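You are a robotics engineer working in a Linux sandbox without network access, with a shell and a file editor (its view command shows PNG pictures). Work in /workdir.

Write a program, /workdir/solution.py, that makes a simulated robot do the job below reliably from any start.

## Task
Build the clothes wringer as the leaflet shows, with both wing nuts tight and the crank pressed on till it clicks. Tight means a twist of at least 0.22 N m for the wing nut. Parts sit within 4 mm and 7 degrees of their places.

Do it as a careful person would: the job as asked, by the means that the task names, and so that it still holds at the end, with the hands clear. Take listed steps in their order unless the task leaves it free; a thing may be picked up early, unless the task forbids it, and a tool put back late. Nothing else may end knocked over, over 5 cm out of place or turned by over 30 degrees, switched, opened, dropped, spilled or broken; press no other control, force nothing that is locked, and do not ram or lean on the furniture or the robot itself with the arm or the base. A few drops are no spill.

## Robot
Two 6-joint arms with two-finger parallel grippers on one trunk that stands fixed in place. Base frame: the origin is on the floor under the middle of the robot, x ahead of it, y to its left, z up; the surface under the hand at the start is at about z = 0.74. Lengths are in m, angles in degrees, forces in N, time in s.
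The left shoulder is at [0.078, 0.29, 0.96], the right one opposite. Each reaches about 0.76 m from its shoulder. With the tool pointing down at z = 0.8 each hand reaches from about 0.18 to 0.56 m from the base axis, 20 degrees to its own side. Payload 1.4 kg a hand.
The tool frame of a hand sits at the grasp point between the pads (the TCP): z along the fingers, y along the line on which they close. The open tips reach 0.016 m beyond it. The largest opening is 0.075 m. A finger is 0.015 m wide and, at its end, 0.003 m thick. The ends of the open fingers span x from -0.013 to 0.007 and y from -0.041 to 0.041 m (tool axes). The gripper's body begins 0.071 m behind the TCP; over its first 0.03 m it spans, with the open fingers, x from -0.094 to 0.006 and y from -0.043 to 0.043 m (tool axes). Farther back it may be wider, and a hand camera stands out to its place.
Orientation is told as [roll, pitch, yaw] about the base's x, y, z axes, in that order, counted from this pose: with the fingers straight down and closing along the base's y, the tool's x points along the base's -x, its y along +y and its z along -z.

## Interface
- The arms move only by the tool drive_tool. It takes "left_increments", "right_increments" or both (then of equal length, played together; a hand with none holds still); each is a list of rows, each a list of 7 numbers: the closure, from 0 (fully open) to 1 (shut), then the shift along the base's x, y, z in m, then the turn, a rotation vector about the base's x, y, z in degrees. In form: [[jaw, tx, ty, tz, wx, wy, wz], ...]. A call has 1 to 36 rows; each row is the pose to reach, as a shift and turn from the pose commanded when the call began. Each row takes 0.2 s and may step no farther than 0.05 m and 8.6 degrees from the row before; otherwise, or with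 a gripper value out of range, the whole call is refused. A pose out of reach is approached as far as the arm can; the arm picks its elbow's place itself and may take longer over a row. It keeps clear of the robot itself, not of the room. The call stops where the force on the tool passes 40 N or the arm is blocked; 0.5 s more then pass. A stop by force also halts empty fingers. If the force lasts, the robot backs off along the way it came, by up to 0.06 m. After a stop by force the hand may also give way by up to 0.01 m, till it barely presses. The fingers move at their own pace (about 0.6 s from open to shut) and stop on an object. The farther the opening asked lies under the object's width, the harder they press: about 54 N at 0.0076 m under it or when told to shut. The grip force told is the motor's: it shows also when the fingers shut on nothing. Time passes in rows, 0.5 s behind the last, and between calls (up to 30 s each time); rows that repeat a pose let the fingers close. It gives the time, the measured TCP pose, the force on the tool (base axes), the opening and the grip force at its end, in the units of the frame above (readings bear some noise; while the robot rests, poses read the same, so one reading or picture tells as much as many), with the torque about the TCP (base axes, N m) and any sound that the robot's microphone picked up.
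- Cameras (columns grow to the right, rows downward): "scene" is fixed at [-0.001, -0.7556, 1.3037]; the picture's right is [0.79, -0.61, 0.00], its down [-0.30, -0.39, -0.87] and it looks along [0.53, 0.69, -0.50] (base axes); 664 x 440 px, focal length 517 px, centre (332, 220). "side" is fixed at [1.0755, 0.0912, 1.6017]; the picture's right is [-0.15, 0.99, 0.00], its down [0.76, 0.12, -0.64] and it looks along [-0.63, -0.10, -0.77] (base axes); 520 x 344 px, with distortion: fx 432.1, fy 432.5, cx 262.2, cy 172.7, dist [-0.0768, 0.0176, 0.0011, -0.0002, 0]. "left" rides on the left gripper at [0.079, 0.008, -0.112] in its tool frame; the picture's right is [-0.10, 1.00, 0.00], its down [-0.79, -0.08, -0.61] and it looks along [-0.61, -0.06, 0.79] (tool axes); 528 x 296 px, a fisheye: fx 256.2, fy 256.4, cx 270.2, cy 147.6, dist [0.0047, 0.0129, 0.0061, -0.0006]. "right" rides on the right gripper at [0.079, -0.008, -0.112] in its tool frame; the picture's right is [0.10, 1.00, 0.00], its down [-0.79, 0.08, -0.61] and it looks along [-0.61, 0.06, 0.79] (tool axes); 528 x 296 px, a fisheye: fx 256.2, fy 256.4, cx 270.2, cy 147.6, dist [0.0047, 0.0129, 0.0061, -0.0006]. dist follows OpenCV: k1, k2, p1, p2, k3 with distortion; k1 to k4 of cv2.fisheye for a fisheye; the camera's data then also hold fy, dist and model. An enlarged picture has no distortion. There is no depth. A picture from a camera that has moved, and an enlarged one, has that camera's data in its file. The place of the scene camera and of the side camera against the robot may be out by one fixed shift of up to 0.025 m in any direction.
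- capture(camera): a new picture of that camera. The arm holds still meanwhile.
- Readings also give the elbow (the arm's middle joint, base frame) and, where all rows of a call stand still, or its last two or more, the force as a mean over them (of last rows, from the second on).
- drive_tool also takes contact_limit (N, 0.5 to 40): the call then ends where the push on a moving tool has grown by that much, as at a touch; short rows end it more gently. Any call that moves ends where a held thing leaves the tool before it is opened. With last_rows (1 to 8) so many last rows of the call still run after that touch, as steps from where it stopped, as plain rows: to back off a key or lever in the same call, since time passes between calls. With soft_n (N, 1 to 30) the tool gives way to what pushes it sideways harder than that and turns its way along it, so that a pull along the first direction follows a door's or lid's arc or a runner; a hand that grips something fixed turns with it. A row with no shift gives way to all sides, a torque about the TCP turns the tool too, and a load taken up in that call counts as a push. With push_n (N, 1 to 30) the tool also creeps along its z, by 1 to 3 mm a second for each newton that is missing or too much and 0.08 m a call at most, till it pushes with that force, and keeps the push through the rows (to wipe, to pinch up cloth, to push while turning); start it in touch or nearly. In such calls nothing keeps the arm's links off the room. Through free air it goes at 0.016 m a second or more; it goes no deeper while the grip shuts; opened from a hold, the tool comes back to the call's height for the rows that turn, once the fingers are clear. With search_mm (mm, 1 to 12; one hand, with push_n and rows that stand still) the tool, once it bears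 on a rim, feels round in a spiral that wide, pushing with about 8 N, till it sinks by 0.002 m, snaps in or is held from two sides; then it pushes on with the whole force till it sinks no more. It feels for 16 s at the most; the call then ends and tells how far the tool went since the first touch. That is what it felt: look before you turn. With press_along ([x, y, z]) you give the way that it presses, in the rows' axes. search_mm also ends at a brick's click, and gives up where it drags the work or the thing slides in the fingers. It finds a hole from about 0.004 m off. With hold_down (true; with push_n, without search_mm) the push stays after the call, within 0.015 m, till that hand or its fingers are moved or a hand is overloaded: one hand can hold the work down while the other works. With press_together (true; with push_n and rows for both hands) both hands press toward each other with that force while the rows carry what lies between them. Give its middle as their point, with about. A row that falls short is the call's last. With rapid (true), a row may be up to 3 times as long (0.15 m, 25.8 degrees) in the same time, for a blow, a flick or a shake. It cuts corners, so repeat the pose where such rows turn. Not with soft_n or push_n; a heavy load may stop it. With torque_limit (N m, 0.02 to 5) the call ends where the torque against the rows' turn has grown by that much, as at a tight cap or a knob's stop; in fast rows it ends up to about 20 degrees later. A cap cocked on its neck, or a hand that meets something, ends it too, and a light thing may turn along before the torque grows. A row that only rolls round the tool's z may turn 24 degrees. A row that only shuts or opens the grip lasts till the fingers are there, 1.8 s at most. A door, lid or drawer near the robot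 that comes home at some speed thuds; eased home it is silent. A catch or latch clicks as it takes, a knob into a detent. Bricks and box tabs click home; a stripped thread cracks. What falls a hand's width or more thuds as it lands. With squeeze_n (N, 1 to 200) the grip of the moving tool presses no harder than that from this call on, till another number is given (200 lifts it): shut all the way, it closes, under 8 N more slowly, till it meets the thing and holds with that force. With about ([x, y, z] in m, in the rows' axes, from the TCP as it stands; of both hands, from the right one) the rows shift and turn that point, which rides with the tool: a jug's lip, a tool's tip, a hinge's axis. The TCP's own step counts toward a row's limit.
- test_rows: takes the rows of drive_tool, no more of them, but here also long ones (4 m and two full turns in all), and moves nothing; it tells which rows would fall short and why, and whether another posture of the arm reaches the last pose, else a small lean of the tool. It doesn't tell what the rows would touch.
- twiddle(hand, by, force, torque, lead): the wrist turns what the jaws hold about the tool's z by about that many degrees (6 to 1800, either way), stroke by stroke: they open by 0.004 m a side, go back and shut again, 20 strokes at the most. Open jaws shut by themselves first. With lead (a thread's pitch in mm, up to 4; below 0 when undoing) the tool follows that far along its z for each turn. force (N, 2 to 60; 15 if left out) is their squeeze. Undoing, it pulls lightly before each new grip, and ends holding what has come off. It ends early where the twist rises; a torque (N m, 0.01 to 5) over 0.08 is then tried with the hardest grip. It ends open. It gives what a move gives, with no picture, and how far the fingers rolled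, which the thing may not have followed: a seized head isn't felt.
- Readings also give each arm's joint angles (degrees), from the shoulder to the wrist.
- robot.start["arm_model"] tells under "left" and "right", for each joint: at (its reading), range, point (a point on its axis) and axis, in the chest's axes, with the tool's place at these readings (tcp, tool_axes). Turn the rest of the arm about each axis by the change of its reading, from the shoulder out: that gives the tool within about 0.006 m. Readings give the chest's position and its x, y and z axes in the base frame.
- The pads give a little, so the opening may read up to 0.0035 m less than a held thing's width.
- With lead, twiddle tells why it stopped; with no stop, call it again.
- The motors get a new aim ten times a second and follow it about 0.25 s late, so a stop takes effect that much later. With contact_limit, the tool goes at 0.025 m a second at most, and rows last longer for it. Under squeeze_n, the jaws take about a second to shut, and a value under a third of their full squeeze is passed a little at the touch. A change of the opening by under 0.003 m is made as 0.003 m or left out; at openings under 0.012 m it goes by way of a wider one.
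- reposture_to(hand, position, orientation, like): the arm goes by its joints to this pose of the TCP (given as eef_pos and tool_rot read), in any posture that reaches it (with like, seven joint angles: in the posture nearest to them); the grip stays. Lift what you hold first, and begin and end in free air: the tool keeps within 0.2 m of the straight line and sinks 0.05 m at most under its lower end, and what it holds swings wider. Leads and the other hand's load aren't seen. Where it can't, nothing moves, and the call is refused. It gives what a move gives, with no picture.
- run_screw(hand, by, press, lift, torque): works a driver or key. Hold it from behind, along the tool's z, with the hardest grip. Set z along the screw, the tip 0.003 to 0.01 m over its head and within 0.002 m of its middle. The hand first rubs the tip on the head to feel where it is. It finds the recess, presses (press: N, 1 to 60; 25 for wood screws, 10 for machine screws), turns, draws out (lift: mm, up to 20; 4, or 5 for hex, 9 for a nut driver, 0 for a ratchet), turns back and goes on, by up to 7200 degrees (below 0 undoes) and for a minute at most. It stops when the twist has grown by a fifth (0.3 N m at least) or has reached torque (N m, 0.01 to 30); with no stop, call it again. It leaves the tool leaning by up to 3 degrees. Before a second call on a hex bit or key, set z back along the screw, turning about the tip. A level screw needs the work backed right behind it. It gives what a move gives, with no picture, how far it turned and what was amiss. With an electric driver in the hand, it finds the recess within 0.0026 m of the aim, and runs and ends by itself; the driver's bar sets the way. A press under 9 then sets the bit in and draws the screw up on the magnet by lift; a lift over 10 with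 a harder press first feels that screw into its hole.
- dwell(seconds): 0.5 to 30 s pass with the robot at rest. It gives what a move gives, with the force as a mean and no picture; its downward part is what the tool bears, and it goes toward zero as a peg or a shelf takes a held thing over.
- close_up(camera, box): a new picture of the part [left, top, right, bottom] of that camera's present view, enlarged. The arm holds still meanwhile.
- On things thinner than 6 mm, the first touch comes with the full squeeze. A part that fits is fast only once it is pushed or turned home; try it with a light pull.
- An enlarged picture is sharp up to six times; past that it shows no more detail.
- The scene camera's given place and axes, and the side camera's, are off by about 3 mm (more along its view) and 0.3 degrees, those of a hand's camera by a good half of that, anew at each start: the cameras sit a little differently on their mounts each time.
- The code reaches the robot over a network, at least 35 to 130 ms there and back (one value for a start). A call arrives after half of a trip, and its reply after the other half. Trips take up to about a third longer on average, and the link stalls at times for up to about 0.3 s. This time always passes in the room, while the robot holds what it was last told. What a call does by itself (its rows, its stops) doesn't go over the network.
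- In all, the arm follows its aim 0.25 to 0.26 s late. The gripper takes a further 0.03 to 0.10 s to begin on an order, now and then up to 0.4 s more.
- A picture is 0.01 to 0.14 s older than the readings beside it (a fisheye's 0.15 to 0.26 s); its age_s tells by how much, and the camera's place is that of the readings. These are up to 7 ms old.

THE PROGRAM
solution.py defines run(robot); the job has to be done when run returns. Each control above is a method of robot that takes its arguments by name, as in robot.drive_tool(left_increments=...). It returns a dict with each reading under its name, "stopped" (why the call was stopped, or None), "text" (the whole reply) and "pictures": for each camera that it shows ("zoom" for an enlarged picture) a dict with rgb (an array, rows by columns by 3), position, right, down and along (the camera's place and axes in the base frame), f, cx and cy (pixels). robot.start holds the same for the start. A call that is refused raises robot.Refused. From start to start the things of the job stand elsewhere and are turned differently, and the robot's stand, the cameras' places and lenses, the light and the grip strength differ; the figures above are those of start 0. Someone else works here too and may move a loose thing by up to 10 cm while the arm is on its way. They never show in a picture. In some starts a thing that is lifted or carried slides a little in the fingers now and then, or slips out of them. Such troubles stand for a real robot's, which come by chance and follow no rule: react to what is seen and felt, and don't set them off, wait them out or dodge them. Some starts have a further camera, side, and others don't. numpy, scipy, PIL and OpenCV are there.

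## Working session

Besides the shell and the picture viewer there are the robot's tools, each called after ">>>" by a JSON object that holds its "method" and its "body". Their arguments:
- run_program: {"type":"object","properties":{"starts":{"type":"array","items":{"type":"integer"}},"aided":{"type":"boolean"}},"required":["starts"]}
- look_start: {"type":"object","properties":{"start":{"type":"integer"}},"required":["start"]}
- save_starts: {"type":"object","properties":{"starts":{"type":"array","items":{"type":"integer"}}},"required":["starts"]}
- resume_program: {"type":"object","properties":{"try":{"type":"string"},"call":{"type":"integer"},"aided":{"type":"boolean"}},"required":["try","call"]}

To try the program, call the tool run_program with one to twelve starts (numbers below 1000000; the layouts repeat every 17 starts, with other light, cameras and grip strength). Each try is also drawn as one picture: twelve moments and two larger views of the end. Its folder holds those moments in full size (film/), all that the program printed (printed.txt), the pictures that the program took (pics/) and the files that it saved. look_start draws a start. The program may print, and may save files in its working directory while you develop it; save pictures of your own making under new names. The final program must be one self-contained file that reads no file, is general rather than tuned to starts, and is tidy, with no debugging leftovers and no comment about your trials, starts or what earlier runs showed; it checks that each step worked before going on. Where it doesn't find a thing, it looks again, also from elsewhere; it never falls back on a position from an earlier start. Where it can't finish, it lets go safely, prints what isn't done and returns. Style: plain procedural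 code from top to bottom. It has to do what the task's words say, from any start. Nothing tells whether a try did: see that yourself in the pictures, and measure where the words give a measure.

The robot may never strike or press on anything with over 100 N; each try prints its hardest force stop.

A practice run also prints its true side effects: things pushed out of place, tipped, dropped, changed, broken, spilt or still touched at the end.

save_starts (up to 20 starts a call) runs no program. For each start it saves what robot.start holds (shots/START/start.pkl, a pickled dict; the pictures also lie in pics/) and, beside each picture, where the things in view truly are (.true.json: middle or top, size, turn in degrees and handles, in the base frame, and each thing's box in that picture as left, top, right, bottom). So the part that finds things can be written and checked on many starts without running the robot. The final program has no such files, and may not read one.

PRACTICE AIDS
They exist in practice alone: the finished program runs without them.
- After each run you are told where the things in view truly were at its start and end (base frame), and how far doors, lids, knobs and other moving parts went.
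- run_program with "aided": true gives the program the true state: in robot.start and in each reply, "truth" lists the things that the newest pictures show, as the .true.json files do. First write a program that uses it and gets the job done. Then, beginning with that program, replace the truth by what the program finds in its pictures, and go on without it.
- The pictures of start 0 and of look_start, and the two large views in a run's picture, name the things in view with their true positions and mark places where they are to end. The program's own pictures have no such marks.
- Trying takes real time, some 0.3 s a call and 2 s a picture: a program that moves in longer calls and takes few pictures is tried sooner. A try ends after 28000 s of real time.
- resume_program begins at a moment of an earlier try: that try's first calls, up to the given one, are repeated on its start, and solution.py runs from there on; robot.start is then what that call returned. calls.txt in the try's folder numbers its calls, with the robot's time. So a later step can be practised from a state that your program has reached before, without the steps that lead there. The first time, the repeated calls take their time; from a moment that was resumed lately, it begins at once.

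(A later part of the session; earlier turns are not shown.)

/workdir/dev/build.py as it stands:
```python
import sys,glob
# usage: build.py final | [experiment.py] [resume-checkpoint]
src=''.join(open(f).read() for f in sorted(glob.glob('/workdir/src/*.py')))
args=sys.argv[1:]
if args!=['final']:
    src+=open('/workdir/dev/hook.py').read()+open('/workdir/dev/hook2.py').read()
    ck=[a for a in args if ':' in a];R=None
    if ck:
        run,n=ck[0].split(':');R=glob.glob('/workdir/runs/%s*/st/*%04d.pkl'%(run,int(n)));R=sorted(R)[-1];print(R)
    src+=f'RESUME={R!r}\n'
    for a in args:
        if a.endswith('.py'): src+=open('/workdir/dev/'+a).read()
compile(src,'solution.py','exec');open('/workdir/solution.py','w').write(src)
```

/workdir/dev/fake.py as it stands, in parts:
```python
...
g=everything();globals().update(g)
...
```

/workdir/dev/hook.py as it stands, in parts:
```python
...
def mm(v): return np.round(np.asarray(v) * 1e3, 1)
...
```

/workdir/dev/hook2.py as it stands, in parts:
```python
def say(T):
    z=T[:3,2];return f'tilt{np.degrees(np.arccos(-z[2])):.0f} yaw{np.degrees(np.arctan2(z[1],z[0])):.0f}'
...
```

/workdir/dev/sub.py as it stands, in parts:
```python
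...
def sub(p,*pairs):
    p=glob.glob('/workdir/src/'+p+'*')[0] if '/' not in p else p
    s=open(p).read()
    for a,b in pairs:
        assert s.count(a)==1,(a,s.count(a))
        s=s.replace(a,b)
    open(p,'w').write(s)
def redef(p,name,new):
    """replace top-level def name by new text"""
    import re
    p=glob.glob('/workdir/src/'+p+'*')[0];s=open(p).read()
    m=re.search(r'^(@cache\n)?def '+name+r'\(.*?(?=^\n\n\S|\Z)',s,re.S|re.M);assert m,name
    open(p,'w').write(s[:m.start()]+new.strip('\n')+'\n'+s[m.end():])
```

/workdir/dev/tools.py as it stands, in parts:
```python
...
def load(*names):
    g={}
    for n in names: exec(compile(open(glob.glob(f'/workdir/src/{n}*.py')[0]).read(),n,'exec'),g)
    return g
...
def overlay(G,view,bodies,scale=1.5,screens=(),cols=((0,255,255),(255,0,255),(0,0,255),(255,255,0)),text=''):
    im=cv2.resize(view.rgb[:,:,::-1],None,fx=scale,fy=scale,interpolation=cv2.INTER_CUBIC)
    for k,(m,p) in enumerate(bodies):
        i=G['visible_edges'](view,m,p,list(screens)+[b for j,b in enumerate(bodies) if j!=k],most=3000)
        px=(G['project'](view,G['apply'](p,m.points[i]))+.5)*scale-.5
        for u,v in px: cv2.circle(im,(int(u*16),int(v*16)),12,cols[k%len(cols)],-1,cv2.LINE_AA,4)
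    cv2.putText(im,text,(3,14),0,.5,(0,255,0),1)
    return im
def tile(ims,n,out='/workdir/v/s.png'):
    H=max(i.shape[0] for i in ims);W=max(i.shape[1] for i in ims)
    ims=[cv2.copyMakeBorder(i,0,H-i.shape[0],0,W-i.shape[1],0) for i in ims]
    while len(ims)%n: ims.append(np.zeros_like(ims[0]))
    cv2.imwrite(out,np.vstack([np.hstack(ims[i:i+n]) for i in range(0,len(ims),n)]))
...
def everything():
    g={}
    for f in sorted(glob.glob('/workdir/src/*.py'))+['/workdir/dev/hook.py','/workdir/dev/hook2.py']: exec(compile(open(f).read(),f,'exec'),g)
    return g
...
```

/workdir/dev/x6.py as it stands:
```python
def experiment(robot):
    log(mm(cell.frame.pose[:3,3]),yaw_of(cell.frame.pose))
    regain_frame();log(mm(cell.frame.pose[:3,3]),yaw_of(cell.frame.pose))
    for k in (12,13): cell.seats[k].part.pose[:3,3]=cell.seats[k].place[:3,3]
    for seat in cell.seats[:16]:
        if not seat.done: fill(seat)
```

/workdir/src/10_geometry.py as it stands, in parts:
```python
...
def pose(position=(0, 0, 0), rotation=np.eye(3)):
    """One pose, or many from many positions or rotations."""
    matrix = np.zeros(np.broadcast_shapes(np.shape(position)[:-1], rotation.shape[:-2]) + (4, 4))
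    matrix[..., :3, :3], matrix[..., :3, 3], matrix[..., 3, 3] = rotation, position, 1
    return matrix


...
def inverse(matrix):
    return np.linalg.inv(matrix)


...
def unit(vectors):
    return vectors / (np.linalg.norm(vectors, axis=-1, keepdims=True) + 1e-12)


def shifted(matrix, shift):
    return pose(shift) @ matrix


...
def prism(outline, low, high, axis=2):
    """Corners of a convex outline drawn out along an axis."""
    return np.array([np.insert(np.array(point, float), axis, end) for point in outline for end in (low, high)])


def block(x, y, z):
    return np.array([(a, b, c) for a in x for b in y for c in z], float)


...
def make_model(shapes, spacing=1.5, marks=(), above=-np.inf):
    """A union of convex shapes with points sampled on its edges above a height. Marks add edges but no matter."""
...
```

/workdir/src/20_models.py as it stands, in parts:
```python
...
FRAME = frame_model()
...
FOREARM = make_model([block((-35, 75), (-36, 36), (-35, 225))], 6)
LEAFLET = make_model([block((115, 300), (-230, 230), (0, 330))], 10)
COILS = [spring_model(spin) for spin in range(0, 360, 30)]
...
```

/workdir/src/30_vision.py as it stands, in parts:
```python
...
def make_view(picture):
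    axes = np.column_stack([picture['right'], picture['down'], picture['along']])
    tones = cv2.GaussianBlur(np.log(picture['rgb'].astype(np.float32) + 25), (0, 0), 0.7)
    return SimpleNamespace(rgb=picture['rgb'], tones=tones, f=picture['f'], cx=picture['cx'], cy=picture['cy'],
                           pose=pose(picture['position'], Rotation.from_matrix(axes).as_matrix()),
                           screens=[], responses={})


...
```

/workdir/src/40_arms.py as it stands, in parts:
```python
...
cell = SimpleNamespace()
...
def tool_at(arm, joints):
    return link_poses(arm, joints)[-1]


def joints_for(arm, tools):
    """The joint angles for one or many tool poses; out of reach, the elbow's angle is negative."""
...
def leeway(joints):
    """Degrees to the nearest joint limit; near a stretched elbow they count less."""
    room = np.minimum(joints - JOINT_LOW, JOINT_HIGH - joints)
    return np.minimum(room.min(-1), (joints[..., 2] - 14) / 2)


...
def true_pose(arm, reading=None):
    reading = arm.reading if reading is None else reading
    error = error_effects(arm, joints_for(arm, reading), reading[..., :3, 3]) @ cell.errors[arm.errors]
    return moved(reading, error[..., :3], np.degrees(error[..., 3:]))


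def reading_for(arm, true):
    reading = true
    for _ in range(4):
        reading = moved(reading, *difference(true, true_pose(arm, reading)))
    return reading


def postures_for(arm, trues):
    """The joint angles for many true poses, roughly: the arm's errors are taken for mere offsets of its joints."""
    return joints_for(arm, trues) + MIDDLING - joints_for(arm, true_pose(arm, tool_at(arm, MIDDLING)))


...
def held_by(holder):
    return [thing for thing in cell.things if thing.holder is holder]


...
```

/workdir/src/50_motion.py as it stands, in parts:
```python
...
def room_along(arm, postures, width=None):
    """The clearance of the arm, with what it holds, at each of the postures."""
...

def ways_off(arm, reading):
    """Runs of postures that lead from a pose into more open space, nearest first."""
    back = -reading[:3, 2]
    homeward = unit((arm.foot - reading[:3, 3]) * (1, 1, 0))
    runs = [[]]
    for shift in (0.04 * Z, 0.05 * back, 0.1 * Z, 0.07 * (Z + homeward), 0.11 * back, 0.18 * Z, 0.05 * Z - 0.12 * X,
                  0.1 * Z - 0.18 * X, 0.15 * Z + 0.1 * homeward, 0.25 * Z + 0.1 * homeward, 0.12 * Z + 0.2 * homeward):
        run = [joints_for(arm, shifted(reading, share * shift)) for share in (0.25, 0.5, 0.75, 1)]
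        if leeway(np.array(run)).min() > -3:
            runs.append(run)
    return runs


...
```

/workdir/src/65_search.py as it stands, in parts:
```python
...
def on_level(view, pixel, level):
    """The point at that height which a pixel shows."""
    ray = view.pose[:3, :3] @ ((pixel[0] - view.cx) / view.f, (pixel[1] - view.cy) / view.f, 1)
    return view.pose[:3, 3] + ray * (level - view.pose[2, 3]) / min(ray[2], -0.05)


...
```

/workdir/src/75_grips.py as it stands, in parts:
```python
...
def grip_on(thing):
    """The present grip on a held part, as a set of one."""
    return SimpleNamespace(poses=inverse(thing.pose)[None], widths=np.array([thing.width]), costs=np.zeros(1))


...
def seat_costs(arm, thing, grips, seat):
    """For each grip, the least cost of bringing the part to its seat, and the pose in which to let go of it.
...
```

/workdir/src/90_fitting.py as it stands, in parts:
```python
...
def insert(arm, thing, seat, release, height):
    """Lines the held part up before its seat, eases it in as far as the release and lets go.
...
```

```bash
cd /workdir; cat dev/hook.py dev/hook2.py; echo ------; cat dev/fake2.py; echo -----; cat dev/fake.py; echo ----; cat dev/ov.py dev/lg.sh dev/sub.py; ls runs
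```

```text
# ================= DEV HOOK (not part of the final program)
import sys, os, pickle, time, io, json, traceback
np.set_printoptions(suppress=True, precision=2, linewidth=200)
DEV = SimpleNamespace(calls=0, t=0.0, n=0, pending=None, truth={}, t0=time.time(), quiet=False)
_NAMED = {id(m): k for k, m in {**MODELS, 'FRAME': FRAME, 'HAND': HAND, 'CAMERA': CAMERA, 'STAND': STAND, 'WRIST': WRIST, 'FOREARM': FOREARM, 'LEAFLET': LEAFLET, 'F1': FINGERS[1], 'F-1': FINGERS[-1]}.items()}
_BYNAME = {**MODELS, 'FRAME': FRAME, 'HAND': HAND, 'CAMERA': CAMERA, 'STAND': STAND, 'WRIST': WRIST, 'FOREARM': FOREARM, 'LEAFLET': LEAFLET, 'F1': FINGERS[1], 'F-1': FINGERS[-1]}
class _P(pickle.Pickler):
    def persistent_id(self, o):
        if isinstance(o, Proxy): return 'robot'
        if isinstance(o, np.ndarray) and o.ndim == 3 and o.dtype == np.float32: return 'none'
        if isinstance(o, np.ndarray) and o.shape == (296, 528, 3): return 'lens'
        return _NAMED.get(id(o))
class _U(pickle.Unpickler):
    def persistent_load(self, k): return np.zeros((296, 528, 3), np.uint8) if k == 'lens' else _BYNAME.get(k)
def dump(o, f):
    with open(f, 'wb') as h: _P(h).dump(o)
def undump(f): return _U(open(f, 'rb')).load()
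def restore(f):
    d = undump(f); vars(cell).clear(); vars(cell).update(d['cell'])
    for a in cell.arms: vars(a).setdefault('tried', []); vars(a).setdefault('sent', a.command)
    for t in cell.things: vars(t).setdefault('borne', 0.0); vars(t).setdefault('spins', np.zeros(12))
    vars(cell).setdefault('last_seen', np.array([.35, 0, .76]))
    for v in d.get('views', []):
        v.tones = cv2.GaussianBlur(np.log(v.rgb.astype(np.float32) + 25), (0, 0), 0.7); v.responses = {}
    return d
def fresh_seats():
    old = cell.seats; cell.seats = leaflet_seats()
    for a, b in zip(old, cell.seats): b.part = a.part; b.done = getattr(a, 'done', a.part is not None)
def log(*a): print(f'[{DEV.calls} {DEV.t:.0f}s]', *a)
def mm(v): return np.round(np.asarray(v) * 1e3, 1)
def rel(a, b):
    s, w = difference(a, b); return f'{mm(s)} {np.round(w, 1)}'
class Proxy:
    def __init__(s, r): s.r = r; s.start = r.start; s.Refused = r.Refused
    def __getattr__(s, name):
        def f(**k):
            r = getattr(s.r, name)(**k); DEV.calls += 1; DEV.t = r.get('time_s', DEV.t); DEV.reply = r
            if r.get('truth'): DEV.truth = r['truth']
            if r.get('stopped'): log('STOPPED', r['stopped'])
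            for key in r:
                if 'sound' in key or 'heard' in key: log('SOUND', r[key])
            return r
        return f
def draw(view, bodies, text=''):
    im = view.rgb[:, :, ::-1].copy()
    for k, (m, p) in enumerate(bodies):
        i = visible_edges(view, m, p, [b for j, b in enumerate(bodies) if j != k], most=700)
        for u, v in project(view, apply(p, m.points[i])): cv2.circle(im, (int(u * 16), int(v * 16)), 10, ((0, 255, 255), (255, 0, 255), (255, 255, 0), (0, 255, 0))[k % 4], -1, cv2.LINE_AA, 4)
    cv2.putText(im, text, (3, im.shape[0] - 6), 0, .5, (0, 0, 255), 1)
    return im
def flush_view():
    if DEV.pending is not None:
        n, view = DEV.pending; DEV.pending = None
        cv2.imwrite(f'ov/{n:04d}.jpg', draw(view, bodies_of(cell.things), f'{n} {view.arm.name}'), [1, 88])
def _wrap(name, before=None, after=None):
    if name not in globals(): return
    f = globals()[name]
    def g(*a, **k):
        if before: before(*a, **k)
        r = f(*a, **k)
        if after: after(r, *a, **k)
        return r
    globals()[name] = g
def _snapped(view, *a, **k):
    DEV.pending = (DEV.calls, view); dump(dict(cell=vars(cell), views=[view]), f'st/{DEV.calls:04d}.pkl')
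def _fitted(fit, view, thing, *a, **k):
    if not DEV.quiet: log(' fit', view.arm.name[0], thing.kind, f'{fit.score:.2f} n{fit.count:.0f} x{fit.twist @ fit.weight @ fit.twist:.0f} e{fit.evidence:.0f}' + ('' if fit.doubt is cell.doubt else ' BOLD'), mm(fit.twist[:3]), np.round(np.degrees(fit.twist[3:]), 1))
def checkpoint(tag):
    flush_view(); dump(dict(cell=vars(cell), calls=DEV.calls), f'st/ck{DEV.calls:04d}.pkl'); log('== CK', tag, f'wall {time.time() - DEV.t0:.0f} cpu {time.process_time():.0f}')
def hooks():
    _wrap('snap', lambda *a, **k: flush_view(), _snapped)
    _wrap('drive', lambda *a, **k: flush_view())
    _wrap('fit_in', None, _fitted)
    _wrap('settle', None, lambda r, arm, target, *a, **k: log(' settle', arm.name[0], rel(true_pose(arm), target)))
    if 'more_hooks' in globals(): more_hooks()
_run = globals().get('run')
def run(robot):
    sys.stdout = open('out.txt', 'w', buffering=1); os.makedirs('ov', exist_ok=True); os.makedirs('st', exist_ok=True)
    hooks(); robot = Proxy(robot)
    try:
        if RESUME:
            d = restore(RESUME); cell.robot = robot; fresh_seats(); DEV.calls = d.get('calls') or int(RESUME[-8:-4])
        globals().get('experiment', _run)(robot)
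    except Exception:
        traceback.print_exc(file=sys.stdout)
    flush_view(); log('END', f'wall {time.time() - DEV.t0:.0f} cpu {time.process_time():.0f}')
def say(T):
    z=T[:3,2];return f'tilt{np.degrees(np.arccos(-z[2])):.0f} yaw{np.degrees(np.arctan2(z[1],z[0])):.0f}'
def inF(T): return mm(apply(inverse(cell.frame.pose),T if T.shape==(3,) else T[:3,3]))
def tilt_of(thing,seat):
    return np.round(min((difference(inverse(cell.frame.pose)@place_of(thing),seat.place@y)[1] for y in symmetries(thing.kind)),key=np.linalg.norm),1)
def vs_truth(thing):
    T=DEV.truth if isinstance(DEV.truth,list) else DEV.truth.get('things',[])
    C=[np.array(t['centre']) for t in T if t['name'].split()[-1]==thing.kind.split()[-1]];F=[np.array(t['centre']) for t in T if 'frame' in t['name']]
    if F: DEV.F=F[0]
    if not C or not hasattr(DEV,'F'): return ''
    m=middle_of(thing)-middle_of(cell.frame)+DEV.F;return 'err'+str(mm(min((m-c for c in C),key=np.linalg.norm)))
def more_hooks():
    _wrap('take',lambda arm,thing,grip:log('TAKE',arm.name[0],thing.kind,inF(middle_of(thing)),f'w{grip.widths[0]*1e3:.0f}',say(place_of(thing)@grip.poses[0]),mm(apply(grip.poses[0],PAD_SPOT))),
          lambda r,arm,thing,grip:log(' took',f'{arm.width*1e3:.1f}',vs_truth(thing),rel(inverse(thing.pose),grip.poses[0])))
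    _wrap('set_down',lambda arm,thing,place:log('SETDOWN',inF(place),say(place@inverse(thing.pose))))
    _wrap('pass_on',lambda arm,thing,place,grip:log('PASS',mm(place[:3,3]),difference(place,np.eye(4))[1],say(place@inverse(thing.pose))))
    _wrap('insert',lambda arm,thing,seat,release,height:log('INSERT',arm.name[0],thing.kind,mm(seat.place[:3,3]),f'h{height*1e3:.0f}',say(cell.frame.pose@release@inverse(thing.pose))),
          lambda r,arm,thing,seat,*a:log(' ended at',mm(thing.pose[:3,3]),difference(thing.pose,np.eye(4))[1]))
    _wrap('measure',None,lambda r,cams,thing,seat,level,*a:cams and log(' M',''.join(c.name[0] for c in cams),'' if r else 'UNSEEN',f'L{level*1e3:.0f}',inF(place_of(thing)),tilt_of(thing,seat),'v',np.round([vagueness(seat,doubt_against_frame(thing,p)) for p in site_points(seat,level)],1),vs_truth(thing),'F',np.round(thing.holder.force) if thing.holder in cell.arms else ''))
    _wrap('survey',None,lambda r:(log('survey lacks',[k for k in SMALL_PARTS+LARGE_PARTS+('parts board',) if lacking(k)]),checkpoint('survey')))
    _wrap('fill',None,lambda r,seat:checkpoint(seat.kind))
    _wrap('swing',None,lambda r,arm,nut,h,**k:arm.opening==0 and log('  swing',round(h),round(heading_of(arm),1),mm(arm.width),arm.force,arm.torque))
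    _wrap('stroke',lambda arm,nut,end:log(' STROKE',mm(nut.pose[:3,3]),round(yaw_of(place_of(nut))),rel(true_pose(arm),swing_pose(nut,heading_of(arm))),round(heading_of(arm))))
    _wrap('start_thread',None,lambda r,arm,*a:log(' caught',r,arm.force,arm.torque))
------
import sys;sys.path.insert(0,'/workdir/dev')
from fake import *
restore(sys.argv[1]);g['fresh_seats']()
for seat in cell.seats[:int(sys.argv[2])]:
    if seat.part is None: g['fill'](seat)
-----
# fake.py CKFILE [first last] : kinematic dry run of the planner from a checkpoint
import sys;sys.path.insert(0,'/workdir/dev')
from tools import *
g=everything();globals().update(g)
def f_drive(arm,commands,pace=.04,**o):
    motor=arm.joints;n=0
    for a,b in zip([arm.command]+list(commands),commands):
        l,an=gap(a,b);n+=int(max(l/pace,an/min(7.5,400*pace)))+1
    for j in joints_for(arm,np.array(commands))-arm.sag: motor=motor.clip(j-LAG,j+LAG)
    follow_play(arm,commands);arm.command=commands[-1]
    if leeway(motor)<-1: log('  !! leeway',motor)
    arm.joints=motor;arm.reading=tool_at(arm,motor);arm.width=arm.opening if arm.opening>0 else FK.width
    DEV.calls+=1;DEV.t+=.2*n+.7
FK=SimpleNamespace(width=0)
g['drive']=f_drive
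def f_snap(arm,*a): DEV.calls+=1;DEV.t+=.5;return SimpleNamespace(arm=arm)
g['find_spin']=lambda *a:None;g['snap']=f_snap;g['observe']=lambda *a,**k:True;g['checkpoint']=lambda t:log('==',t,f'cpu {time.process_time():.0f}')
g['more_hooks']()
_t=g['take']
def f_take(arm,thing,grip,*a,**k): FK.width=grip.widths[0];return _t(arm,thing,grip,*a,**k)
g['take']=f_take
if __name__=='__main__':
    f=sys.argv[1];f=f if '/' in f else f'/workdir/ck/{f}.pkl'
    restore(f);cell.seats=leaflet_seats()
    a,b=(map(int,sys.argv[2:4]) if len(sys.argv)>3 else (0,17))
    for k,seat in enumerate(cell.seats[:b]):
        if k<a:
            th=[t for t in held_by(None) if t.kind==seat.kind][0];th.holder,th.pose,seat.part=cell.frame,seat.place,th
        else:
            try: g['fill'](seat)
            except Exception: traceback.print_exc(limit=-3,file=sys.stdout);dump(dict(cell=vars(cell)),'/tmp/fail.pkl');break
----
# ov.py RUN ncols scale n n1-n2 ... (prefix r: raw picture; f: film) -> v/s.png
import sys;sys.path.insert(0,'/workdir/dev')
from tools import *
d=rundir(sys.argv[1] if sys.argv[1]!='last' else '');nc=int(sys.argv[2]);sc=float(sys.argv[3]);ims=[];G=None
have=sorted(int(os.path.basename(f)[:4]) for f in glob.glob(d+'/ov/*.jpg'))
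for a in sys.argv[4:]:
    if a[0]=='f': ims.append(cv2.imread(sorted(glob.glob(d+'/film/*'))[int(a[1:])]));continue
    raw=a[0]=='r';a=a.lstrip('r');lo,hi=(map(int,a.split('-')) if '-' in a else (int(a),int(a)))
    for n in have:
        if lo<=n<=hi:
            if raw:
                G=G or everything();im=G['undump'](d+'/st/%04d.pkl'%n)['views'][0].rgb[:,:,::-1].copy();cv2.putText(im,str(n),(3,14),0,.5,(0,0,255),1)
            else: im=cv2.imread(d+'/ov/%04d.jpg'%n)
            ims.append(im)
tile([cv2.resize(i,None,fx=sc,fy=sc,interpolation=cv2.INTER_AREA if sc<1 else cv2.INTER_CUBIC) for i in ims],nc)
#!/bin/bash
# lg.sh [run] [pattern to drop]
d=$(ls -d /workdir/runs/${1}* | tail -1); echo $d; grep -v -E '^\s+(~|\^|r = f|File "solution.py", line [0-9]+, in (g|run|experiment)$|globals)' $d/out.txt | grep -v -E "${2:-XXXX}" | sed -E 's/ +/ /g; s/\[ /[/g; s/ \]/]/g; s/File "solution.py", //'
import glob
def sub(p,*pairs):
    p=glob.glob('/workdir/src/'+p+'*')[0] if '/' not in p else p
    s=open(p).read()
    for a,b in pairs:
        assert s.count(a)==1,(a,s.count(a))
        s=s.replace(a,b)
    open(p,'w').write(s)
def redef(p,name,new):
    """replace top-level def name by new text"""
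    import re
    p=glob.glob('/workdir/src/'+p+'*')[0];s=open(p).read()
    m=re.search(r'^(@cache\n)?def '+name+r'\(.*?(?=^\n\n\S|\Z)',s,re.S|re.M);assert m,name
    open(p,'w').write(s[:m.start()]+new.strip('\n')+'\n'+s[m.end():])
002_start0
003_start0
004_start0
005_start0
005_start6
006_start14
007_start1
008_start1
009_start1
010_start15
010_start2
010_start6
010_start7
010_start8
010_start9
011_start0
012_start0
013_start0
014_start0
015_start0
016_start0
017_start0
018_start0
019_start0
020_start0
021_start0
022_start0
023_start0
024_start0
025_start0
026_start0
027_start0
028_start0
029_start0
030_start0
031_start0
032_start0
033_start0
```

```bash
cd /workdir; cat dev/tools.py; python3 - <<'E'
import re
s=open('dev/fake.py').read()
s=s.replace("if __name__=='__main__':","""class FR:
    class Refused(Exception): pass
def f_tighten(seat): seat.done=True
g['tighten']=f_tighten;g['start_thread']=lambda *a:True
_r=restore
def restore(f):
    d=_r(f);cell.robot=FR;return d
if __name__=='__main__':""")
s=s.replace("th.holder,th.pose,seat.part=cell.frame,seat.place,th","th.holder,th.pose,seat.part=cell.frame,seat.place,th;seat.done=True")
open('dev/fake.py','w').write(s)
E
(time python3 dev/fake.py 0 14 17) 2>&1 | grep -v -E " M | settle" | cut -c1-200
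```

```text
import sys,os,json,glob,pickle,time
def load(*names):
    g={}
    for n in names: exec(compile(open(glob.glob(f'/workdir/src/{n}*.py')[0]).read(),n,'exec'),g)
    return g
import numpy as np,cv2
def pic(run,n):
    f=glob.glob('/workdir/runs/%03d_*/pics/%03d_*.png'%(run,n))[0]
    d=json.load(open(f[:-3]+'json'));d['rgb']=cv2.imread(f)[:,:,::-1].copy();return d
def overlay(G,view,bodies,scale=1.5,screens=(),cols=((0,255,255),(255,0,255),(0,0,255),(255,255,0)),text=''):
    im=cv2.resize(view.rgb[:,:,::-1],None,fx=scale,fy=scale,interpolation=cv2.INTER_CUBIC)
    for k,(m,p) in enumerate(bodies):
        i=G['visible_edges'](view,m,p,list(screens)+[b for j,b in enumerate(bodies) if j!=k],most=3000)
        px=(G['project'](view,G['apply'](p,m.points[i]))+.5)*scale-.5
        for u,v in px: cv2.circle(im,(int(u*16),int(v*16)),12,cols[k%len(cols)],-1,cv2.LINE_AA,4)
    cv2.putText(im,text,(3,14),0,.5,(0,255,0),1)
    return im
def tile(ims,n,out='/workdir/v/s.png'):
    H=max(i.shape[0] for i in ims);W=max(i.shape[1] for i in ims)
    ims=[cv2.copyMakeBorder(i,0,H-i.shape[0],0,W-i.shape[1],0) for i in ims]
    while len(ims)%n: ims.append(np.zeros_like(ims[0]))
    cv2.imwrite(out,np.vstack([np.hstack(ims[i:i+n]) for i in range(0,len(ims),n)]))
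def truth(s):
    T={}
    for f in glob.glob(f'/workdir/shots/{s}/pics/*.true.json'):
        for t in json.load(open(f))['things']: T[(t['name'],tuple(t['centre']))]=t
    return list(T.values())
def everything():
    g={}
    for f in sorted(glob.glob('/workdir/src/*.py'))+['/workdir/dev/hook.py','/workdir/dev/hook2.py']: exec(compile(open(f).read(),f,'exec'),g)
    return g
def rundir(r): return sorted(glob.glob('/workdir/runs/%s*'%r))[-1]
[0 0s] TAKE l feed board [-63.1 376.4  25. ] w46 tilt40 yaw0 [0. 0. 7.]
[7 10s]  took 46.0  [ 0. -0. -0.] [-0.  0.  0.]
[9 12s] PASS [296.9  -1.8 886.2] [-11.78  43.95  28.43] tilt57 yaw-100
[11 17s] TAKE r feed board [-257.   -11.   149.3] w10 tilt69 yaw98 [ -13. -131.    5.]
[18 27s]  took 10.0  [-0.  0.  0.] [0. 0. 0.]
[23 36s] INSERT r feed board [56.5  0.  97. ] h9 tilt90 yaw60
feed board: no clear way for the right arm
[23 36s] INSERT r feed board [56.5  0.  97. ] h9 tilt90 yaw60
feed board: no clear way for the right arm
[23 36s] INSERT r feed board [56.5  0.  97. ] h9 tilt90 yaw60
feed board: no clear way for the right arm
[23 36s] INSERT r feed board [56.5  0.  97. ] h9 tilt90 yaw60
feed board: no clear way for the right arm
Traceback (most recent call last):
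  File "/workdir/dev/fake.py", line 37, in <module>
    try: g['fill'](seat)
         ~~~~~~~~~^^^^^^
  File "/workdir/dev/hook.py", line 62, in g
    r = f(*a, **k)
  File "/workdir/src/90_fitting.py", line 146, in fill
    raise RuntimeError(f'the {seat.kind} could not be fitted')
RuntimeError: the feed board could not be fitted

real	0m13.878s
user	0m18.449s
sys	0m0.562s
```

View /workdir/start0/pics/000_side.png

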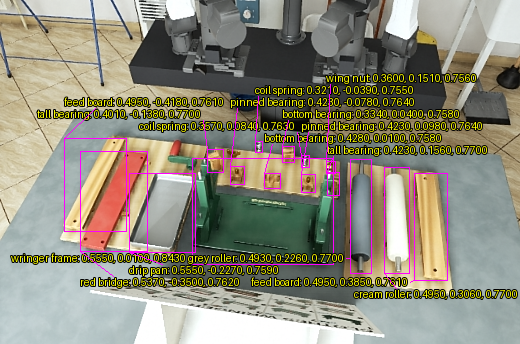

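```bash
cd /workdir; cat > /tmp/d1.py <<'E'
import sys;sys.path.insert(0,'/workdir/dev')
from fake import *
restore('/tmp/fail.pkl')
arm=cell.arms[1];thing=held_by(arm)[0];seat=cell.seats[14]
(c,),(rel_,)=seat_costs(arm,thing,grip_on(thing),seat)
print(c,mm(rel_[0][:3,3]),rel_[2])
goal=shifted(rel_[0],(seat.mouth+.018-rel_[2])*Z)@inverse(thing.pose)
print(mm(goal[:3,3]),say(goal),postures_for(arm,goal),arm.joints)
for run in ways_off(arm,reading_for(arm,goal)):
    if run: print(mm(tool_at(arm,run[-1])[:3,3]-goal[:3,3]),mm(room_along(arm,run)),leeway(np.array(run)))
print('start',mm(true_pose(arm)[:3,3]),say(true_pose(arm)))
for run in ways_off(arm,arm.reading):
    if run: print(mm(tool_at(arm,run[-1])[:3,3]-arm.reading[:3,3]),mm(room_along(arm,run)),leeway(np.array(run)))
E
python3 /tmp/d1.py
```

```text
13.103420866045047 [612.7  13.9 845.9] 0.009000000000000001
[ 596.5 -122.8  874.4] tilt90 yaw60 [ -0.08  64.53  76.6  -51.06  61.76  91.3 ] [ 1.21 36.85 94.28 63.55 70.88 27.28]
[-5.6 -8.4 43. ] [3.7 3.7 3.8 0.8] [20.62 20.62 20.62 20.62]
[-29.4 -52.3   2.7] [ 0.6 -5.2 -4.8 -4.8] [19.32 17.99 16.63 15.24]
[ -5.6  -8.4 103. ] [ 3.7  0.8 -4.7  6.4] [20.62 20.62 20.62 20.62]
[-72.3 -29.6  73. ] [-4.9 -5.3 -4.  -4.7] [19.98 19.3  18.57 17.78]
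[ -58.  -105.1    2.4] [-6.3 -4.8 -4.7 -3.8] [17.72 14.68 11.49  8.17]
[ -5.6  -8.4 183. ] [ 0.8 -1.3 19.2 19.2] [20.62 20.62 20.62 20.62]
[-125.6   -8.4   53. ] [-4.1 -5.8 -4.8 10.9] [17.16 13.09  9.59  6.61]
[-185.6   -8.4  103. ] [-2.4 -3.9 17.1 25. ] [15.86 11.63  9.22  9.13]
[-100.9  -38.7  153. ] [-6.  -4.4 24.8 25. ] [19.7  18.68 17.54 16.27]
[-100.9  -38.7  253. ] [-4.7 25.  25.  25. ] [19.7  18.68 17.54 16.27]
[-196.2  -69.   123. ] [-6.1 -4.8 25.  25. ] [16.02 12.51 11.5   9.28]
start [ 357.1 -124.   901. ] tilt69 yaw98
[-0.  0. 40.] [25. 25. 25. 25.] [11.12 11.12 11.12 11.12]
[  5.1 -47.1  15.8] [25. 25. 25. 25.] [11.69 12.42 13.28 13.7 ]
[ -0.  -0. 100.] [25. 25. 25. 25.] [11.12 11.12 11.12 11.12]
[-60.8 -34.6  70. ] [25. 25. 25. 25.] [11.53 12.08 12.8  13.18]
[ -0.  -0. 180.] [25. 25. 25. 25.] [11.12 11.12 10.65  0.94]
[-120.    0.   50.] [25.  24.6 25.  25. ] [11.09 11.06 11.02 10.97]
[-180.   -0.  100.] [25. 25. 25. 25.] [11.07 11.02 10.94 10.83]
```

```bash
cd /workdir; ls shots shots/2/pics; cat > /tmp/d2.py <<'E'
import sys;sys.path.insert(0,'/workdir/dev')
from tools import *
globals().update(everything())
ims=[]
for s,c in ((0,(.555,.01)),(2,(.605,.06)),(14,(.455,.11)),(4,(.555,-.09))):
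    st=pickle.load(open(f'shots/{s}/start.pkl','rb'))
    for cam in ('scene',):
        v=make_view(st['pictures'][cam])
        F=pose((*c,.74))
        ims.append(overlay(globals(),v,[(FRAME,F),(LEAFLET,F)],1.2))
tile(ims,2)
E
python3 /tmp/d2.py
```

```text
shots:
0
1
10
11
12
13
14
15
16
2
3
4
5
6
7
8
9

shots/2/pics:
000_left.json
000_left.png
000_left.true.json
000_right.json
000_right.png
000_right.true.json
000_scene.json
000_scene.png
000_scene.true.json
000_side.json
000_side.png
000_side.true.json
```

View /workdir/v/s.png

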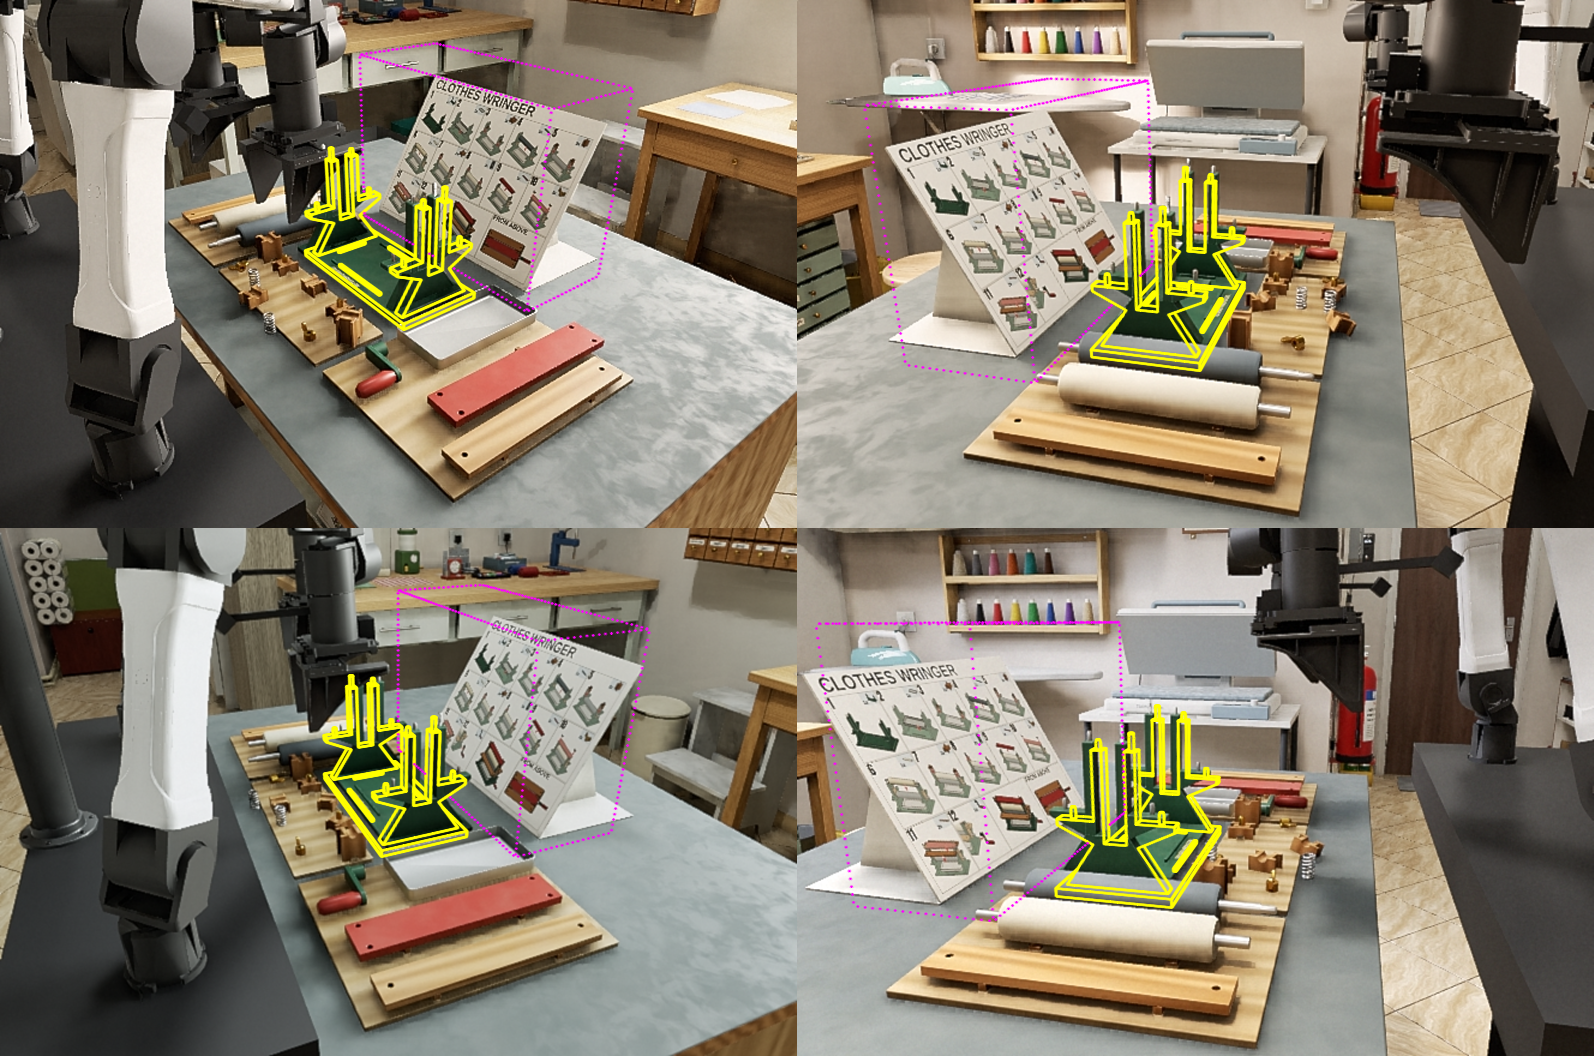

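```bash
cd /workdir; cat > /tmp/d2.py <<'E'
import sys;sys.path.insert(0,'/workdir/dev')
from tools import *
globals().update(everything())
for s,c,o,P in ((0,(.555,.01),(0,0),[(527,297),(607,122),(435,76)]),(2,(.605,.06),(797,0),[(1017,355),(875,150),(1043,110)]),(14,(.455,.11),(0,528),[(540,838),(645,668),(493,618)]),(4,(.555,-.09),(797,528),[(943,900),(803,672),(1003,658)])):
    st=pickle.load(open(f'shots/{s}/start.pkl','rb'));v=make_view(st['pictures']['scene'])
    P=(np.array(P)-o)/1.2;F=np.array((*c,.74))
    b=on_level(v,P[0],.742);e=v.pose[:3,3]
    ray=lambda p:v.pose[:3,:3]@((p[0]-v.cx)/v.f,(p[1]-v.cy)/v.f,1)
    r=ray(P[1]);t=e+r*(b[1]-e[1])/r[1]
    r=ray(P[2]);t2=e+r*(t[0]-e[0])/r[0]
    print(s,mm(b-F),mm(t-F),mm(t2-F))
E
python3 /tmp/d2.py; python3 -c "
import json
for t in json.load(open('/workdir/shots/2/pics/000_scene.true.json'))['things']: print(t['name'],t['centre'],t.get('size'))" | head -30
```

```text
0 [ 145.9 -202.1    2. ] [ 289.5 -202.1  273.6] [289.5 216.2 269.2]
2 [172.  171.2   2. ] [345.  171.2 267.8] [ 345.  -287.6  268.6]
14 [ 180.6 -200.6    2. ] [ 335.4 -200.6  264. ] [335.4 237.  260.6]
4 [203.5 193.4   2. ] [359.5 193.4 274.8] [ 359.5 -279.   265.7]
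wringer frame [0.605, 0.06, 0.843] [0.3, 0.15, 0.206]
drip pan [0.605, -0.177, 0.759] [0.2, 0.1, 0.022]
bottom bearing [0.486, 0.042, 0.758] [0.027, 0.038, 0.02]
tall bearing [0.492, 0.174, 0.77] [0.027, 0.038, 0.045]
pinned bearing [0.383, -0.029, 0.764] [0.027, 0.038, 0.032]
coil spring [0.385, 0.031, 0.763] [0.017, 0.017, 0.031]
feed board [0.545, 0.435, 0.761] [0.28, 0.046, 0.01]
bottom bearing [0.367, 0.08, 0.755] [0.027, 0.038, 0.02]
tall bearing [0.473, -0.086, 0.77] [0.027, 0.038, 0.045]
pinned bearing [0.473, -0.028, 0.764] [0.027, 0.038, 0.032]
coil spring [0.427, 0.026, 0.763] [0.017, 0.017, 0.031]
feed board [0.545, -0.368, 0.761] [0.28, 0.046, 0.01]
grey roller [0.543, 0.276, 0.77] [0.044, 0.044, 0.312]
cream roller [0.545, 0.356, 0.77] [0.044, 0.044, 0.284]
red bridge [0.545, -0.285, 0.762] [0.28, 0.056, 0.012]
wing nut [0.421, 0.163, 0.756] [0.036, 0.016, 0.021]
```

```bash
cd /workdir; cat > /tmp/e.py <<'E'
import sys;sys.path.insert(0,'/workdir/dev')
from sub import *
sub('20',("LEAFLET = make_model([block((115, 300), (-230, 230), (0, 330))], 10)","LEAFLET = make_model([prism([(115, 0), (265, 290), (400, 290), (400, 0)], -290, 290, axis=1)], 12)"))
redef('50','ways_off','''
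def ways_off(arm, reading):
    """Runs of postures that lead from a pose into more open space: straight ones, and upward after a step aside."""
    back = -reading[:3, 2]
    homeward = unit((arm.foot - reading[:3, 3]) * (1, 1, 0))
    shifts = (0.04 * Z, 0.05 * back, 0.1 * Z, 0.07 * (Z + homeward), 0.11 * back, 0.18 * Z, 0.05 * Z - 0.12 * X,
              0.1 * Z - 0.18 * X, 0.15 * Z + 0.1 * homeward, 0.25 * Z + 0.1 * homeward, 0.12 * Z + 0.2 * homeward)
    paths = [np.outer((0.25, 0.5, 0.75, 1), shift) for shift in shifts]
    paths += [step + np.outer((0, 0.05, 0.1, 0.15), Z) for step in (0.03 * X, -0.03 * X, 0.04 * back)]
    runs = [joints_for(arm, shifted(reading, path)) for path in paths]
    return [[]] + [list(run) for run in runs if leeway(run).min() > -3]
''')
E
python3 /tmp/e.py; sed -i 's/    d=_r(f);cell.robot=FR;return d/    d=_r(f);cell.robot=FR;return d/' dev/fake.py
for s in 0 2; do python3 dev/fake.py $s 14 17 2>&1 | grep -v -E " M | settle" | cut -c1-200 | head -30; done
```

```text
[0 0s] TAKE l feed board [-63.1 376.4  25. ] w46 tilt40 yaw0 [0. 0. 7.]
[7 10s]  took 46.0  [ 0. -0. -0.] [-0.  0.  0.]
[9 12s] PASS [296.9  -1.8 886.2] [-11.78  43.95  28.43] tilt57 yaw-100
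[11 17s] TAKE r feed board [-257.   -11.   149.3] w10 tilt69 yaw98 [ -13. -131.    5.]
[18 27s]  took 10.0  [-0.  0.  0.] [0. 0. 0.]
[23 36s] INSERT r feed board [56.5  0.  97. ] h9 tilt90 yaw60
[43 62s]  ended at [56.5  0.  97. ] [0. 0. 0.]
[43 62s] == feed board cpu 12
[44 67s] TAKE r feed board [ -60.4 -429.1   22.9] w46 tilt30 yaw1 [  0. -60.   7.]
[51 78s]  took 46.0  [ 0. -0. -0.] [0. 0. 0.]
[53 81s] PASS [296.9   1.8 886.2] [ 57.99 -15.54 140.  ] tilt52 yaw111
[55 86s] TAKE l feed board [-256.6  -11.6  149.9] w10 tilt45 yaw-30 [-10.  40.   5.]
[62 98s]  took 10.0  [0.1 0.3 0. ] [ 0.  0. -0.]
[67 107s] INSERT l feed board [-56.5   0.   97. ] h1 tilt90 yaw0
[84 130s]  ended at [-56.5   0.   97. ] [  0.   0. 180.]
[84 130s] == feed board cpu 20
[85 141s] TAKE r crank [-176.6 -236.    19.9] w6 tilt13 yaw114 [  0.   -2.8 -22. ]
[92 154s]  took 5.6  [ 0.  0. -0.] [0. 0. 0.]
crank: the crank is held in a way that leads nowhere
crank: the crank is held in a way that leads nowhere
crank: the crank is held in a way that leads nowhere
crank: the crank is held in a way that leads nowhere
crank: the crank is held in a way that leads nowhere
Traceback (most recent call last):
  File "/workdir/dev/fake.py", line 37, in <module>
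    try: g['fill'](seat)
         ~~~~~~~~~^^^^^^
  File "/workdir/dev/hook.py", line 62, in g
    r = f(*a, **k)
  File "/workdir/src/90_fitting.py", line 146, in fill
[0 0s] TAKE r feed board [ -60.8 -433.3   21.2] w46 tilt51 yaw-1 [0. 0. 7.]
[7 10s]  took 46.0  [ 0. -0. -0.] [-0.  0.  0.]
[9 12s] PASS [296.9   1.8 886.8] [ 57.99 -15.54 140.  ] tilt63 yaw91
[11 17s] TAKE l feed board [-302.3  -51.   149.9] w10 tilt69 yaw-98 [  13. -131.    5.]
[18 27s]  took 10.0  [0. 0. 0.] [ 0.  0. -0.]
[23 36s] INSERT l feed board [56.5  0.  97. ] h9 tilt90 yaw-61
[43 62s]  ended at [56.5  0.  97. ] [  0.   0. 180.]
[43 62s] == feed board cpu 11
[44 67s] TAKE l feed board [-60.5 377.3  21.1] w46 tilt50 yaw-1 [ 0. 30.  7.]
[51 78s]  took 46.0  [ 0. -0.  0.] [-0.  0.  0.]
[53 81s] PASS [ 378.2 -103.1  886.8] [-23.51  40.73  56.77] tilt63 yaw-61
[55 88s] TAKE r feed board [-220.2 -149.6  150.2] w10 tilt48 yaw33 [-10. -40.   5.]
[62 97s]  took 10.0  [ 0. -0.  0.] [ 0.  0. -0.]
[67 106s] INSERT r feed board [-56.5   0.   97. ] h1 tilt90 yaw-21
[88 132s]  ended at [-56.5   0.   97. ] [0. 0. 0.]
[88 132s] == feed board cpu 19
[89 136s] TAKE r crank [-179.1 -237.5   17.7] w6 tilt9 yaw-105 [  0.   -2.8 -30. ]
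[96 151s]  took 5.6  [ 0.  0. -0.] [ 0. -0.  0.]
crank: the crank is held in a way that leads nowhere
crank: the crank is held in a way that leads nowhere
crank: the crank is held in a way that leads nowhere
crank: the crank is held in a way that leads nowhere
crank: the crank is held in a way that leads nowhere
Traceback (most recent call last):
  File "/workdir/dev/fake.py", line 37, in <module>
    try: g['fill'](seat)
         ~~~~~~~~~^^^^^^
  File "/workdir/dev/hook.py", line 62, in g
    r = f(*a, **k)
  File "/workdir/src/90_fitting.py", line 146, in fill
```

```bash
cd /workdir; python3 dev/build.py x6.py 033:809
```

```text
/workdir/runs/033_start0/st/ck0809.pkl
```

>>> {"method": "resume_program", "body": {"try": "033_start0", "call": 809}}

```text
start 0: the program ran to its end; ended at 1449 s after 11 calls; force stops 0; side effects: none; picture: runs/034_start0/film.png
truly, at the start (base frame, m): wringer frame middle [0.555, 0.01, 0.843], turned -90.0 degrees; drip pan middle [0.555, -0.227, 0.759], turned 0.0 degrees; bottom bearing middle [0.428, 0.01, 0.758], turned 2.0 degrees; tall bearing middle [0.423, 0.156, 0.77], turned -90.0 degrees; pinned bearing middle [0.423, 0.098, 0.764], turned -90.0 degrees; coil spring middle [0.357, 0.084, 0.763], turned -55.0 degrees; feed board middle [0.495, 0.385, 0.761], turned 0.0 degrees; bottom bearing middle [0.334, 0.04, 0.758], turned -77.0 degrees; tall bearing middle [0.401, -0.138, 0.77], turned -56.0 degrees; pinned bearing middle [0.423, -0.078, 0.764], turned -90.0 degrees; coil spring middle [0.321, -0.039, 0.755], turned 87.0 degrees; feed board middle [0.495, -0.418, 0.761], turned 0.0 degrees; grey roller middle [0.493, 0.226, 0.77], turned -90.0 degrees; cream roller middle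 [0.495, 0.306, 0.77], turned -90.0 degrees; red bridge middle [0.537, -0.35, 0.762], turned -1.0 degrees; wing nut middle [0.36, 0.151, 0.756], turned -177.0 degrees
truly, at the end (base frame, m): wringer frame middle [0.567, 0.043, 0.843], turned -96.0 degrees; drip pan middle [0.566, 0.044, 0.764], turned 84.0 degrees; bottom bearing middle [0.58, 0.168, 0.82], turned 84.0 degrees; tall bearing middle [0.579, 0.168, 0.853], turned -96.0 degrees; pinned bearing middle [0.58, 0.168, 0.891], turned -96.0 degrees; coil spring middle [0.58, 0.169, 0.909], turned 15.0 degrees; feed board middle [0.495, 0.389, 0.761], turned 0.0 degrees; bottom bearing middle [0.554, -0.081, 0.82], turned -96.0 degrees; tall bearing middle [0.554, -0.081, 0.853], turned -96.0 degrees; pinned bearing middle [0.554, -0.081, 0.891], turned -96.0 degrees; coil spring middle [0.554, -0.081, 0.909], turned -26.0 degrees; feed board middle [0.495, -0.418, 0.761], turned 0.0 degrees; grey roller middle [0.565, 0.032, 0.83], turned 174.0 degrees; cream roller middle [0.566, 0.046, 0.875], turned 174.0 degrees; red bridge middle [0.567, 0.044, 0.931], turned 84.0 degrees; wing nut middle [0.574, -0.083, 0.947], turned 65.0 degrees
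```

```bash
cd /workdir; dev/lg.sh "" " fit " | cut -c1-170
```

```text
/workdir/runs/034_start0
[809 0s] [567.1 50.3 740.4] -5.949312547724499
Traceback (most recent call last):
RuntimeError: the frame was not found again
[820 1449s] END wall 1180 cpu 7
```

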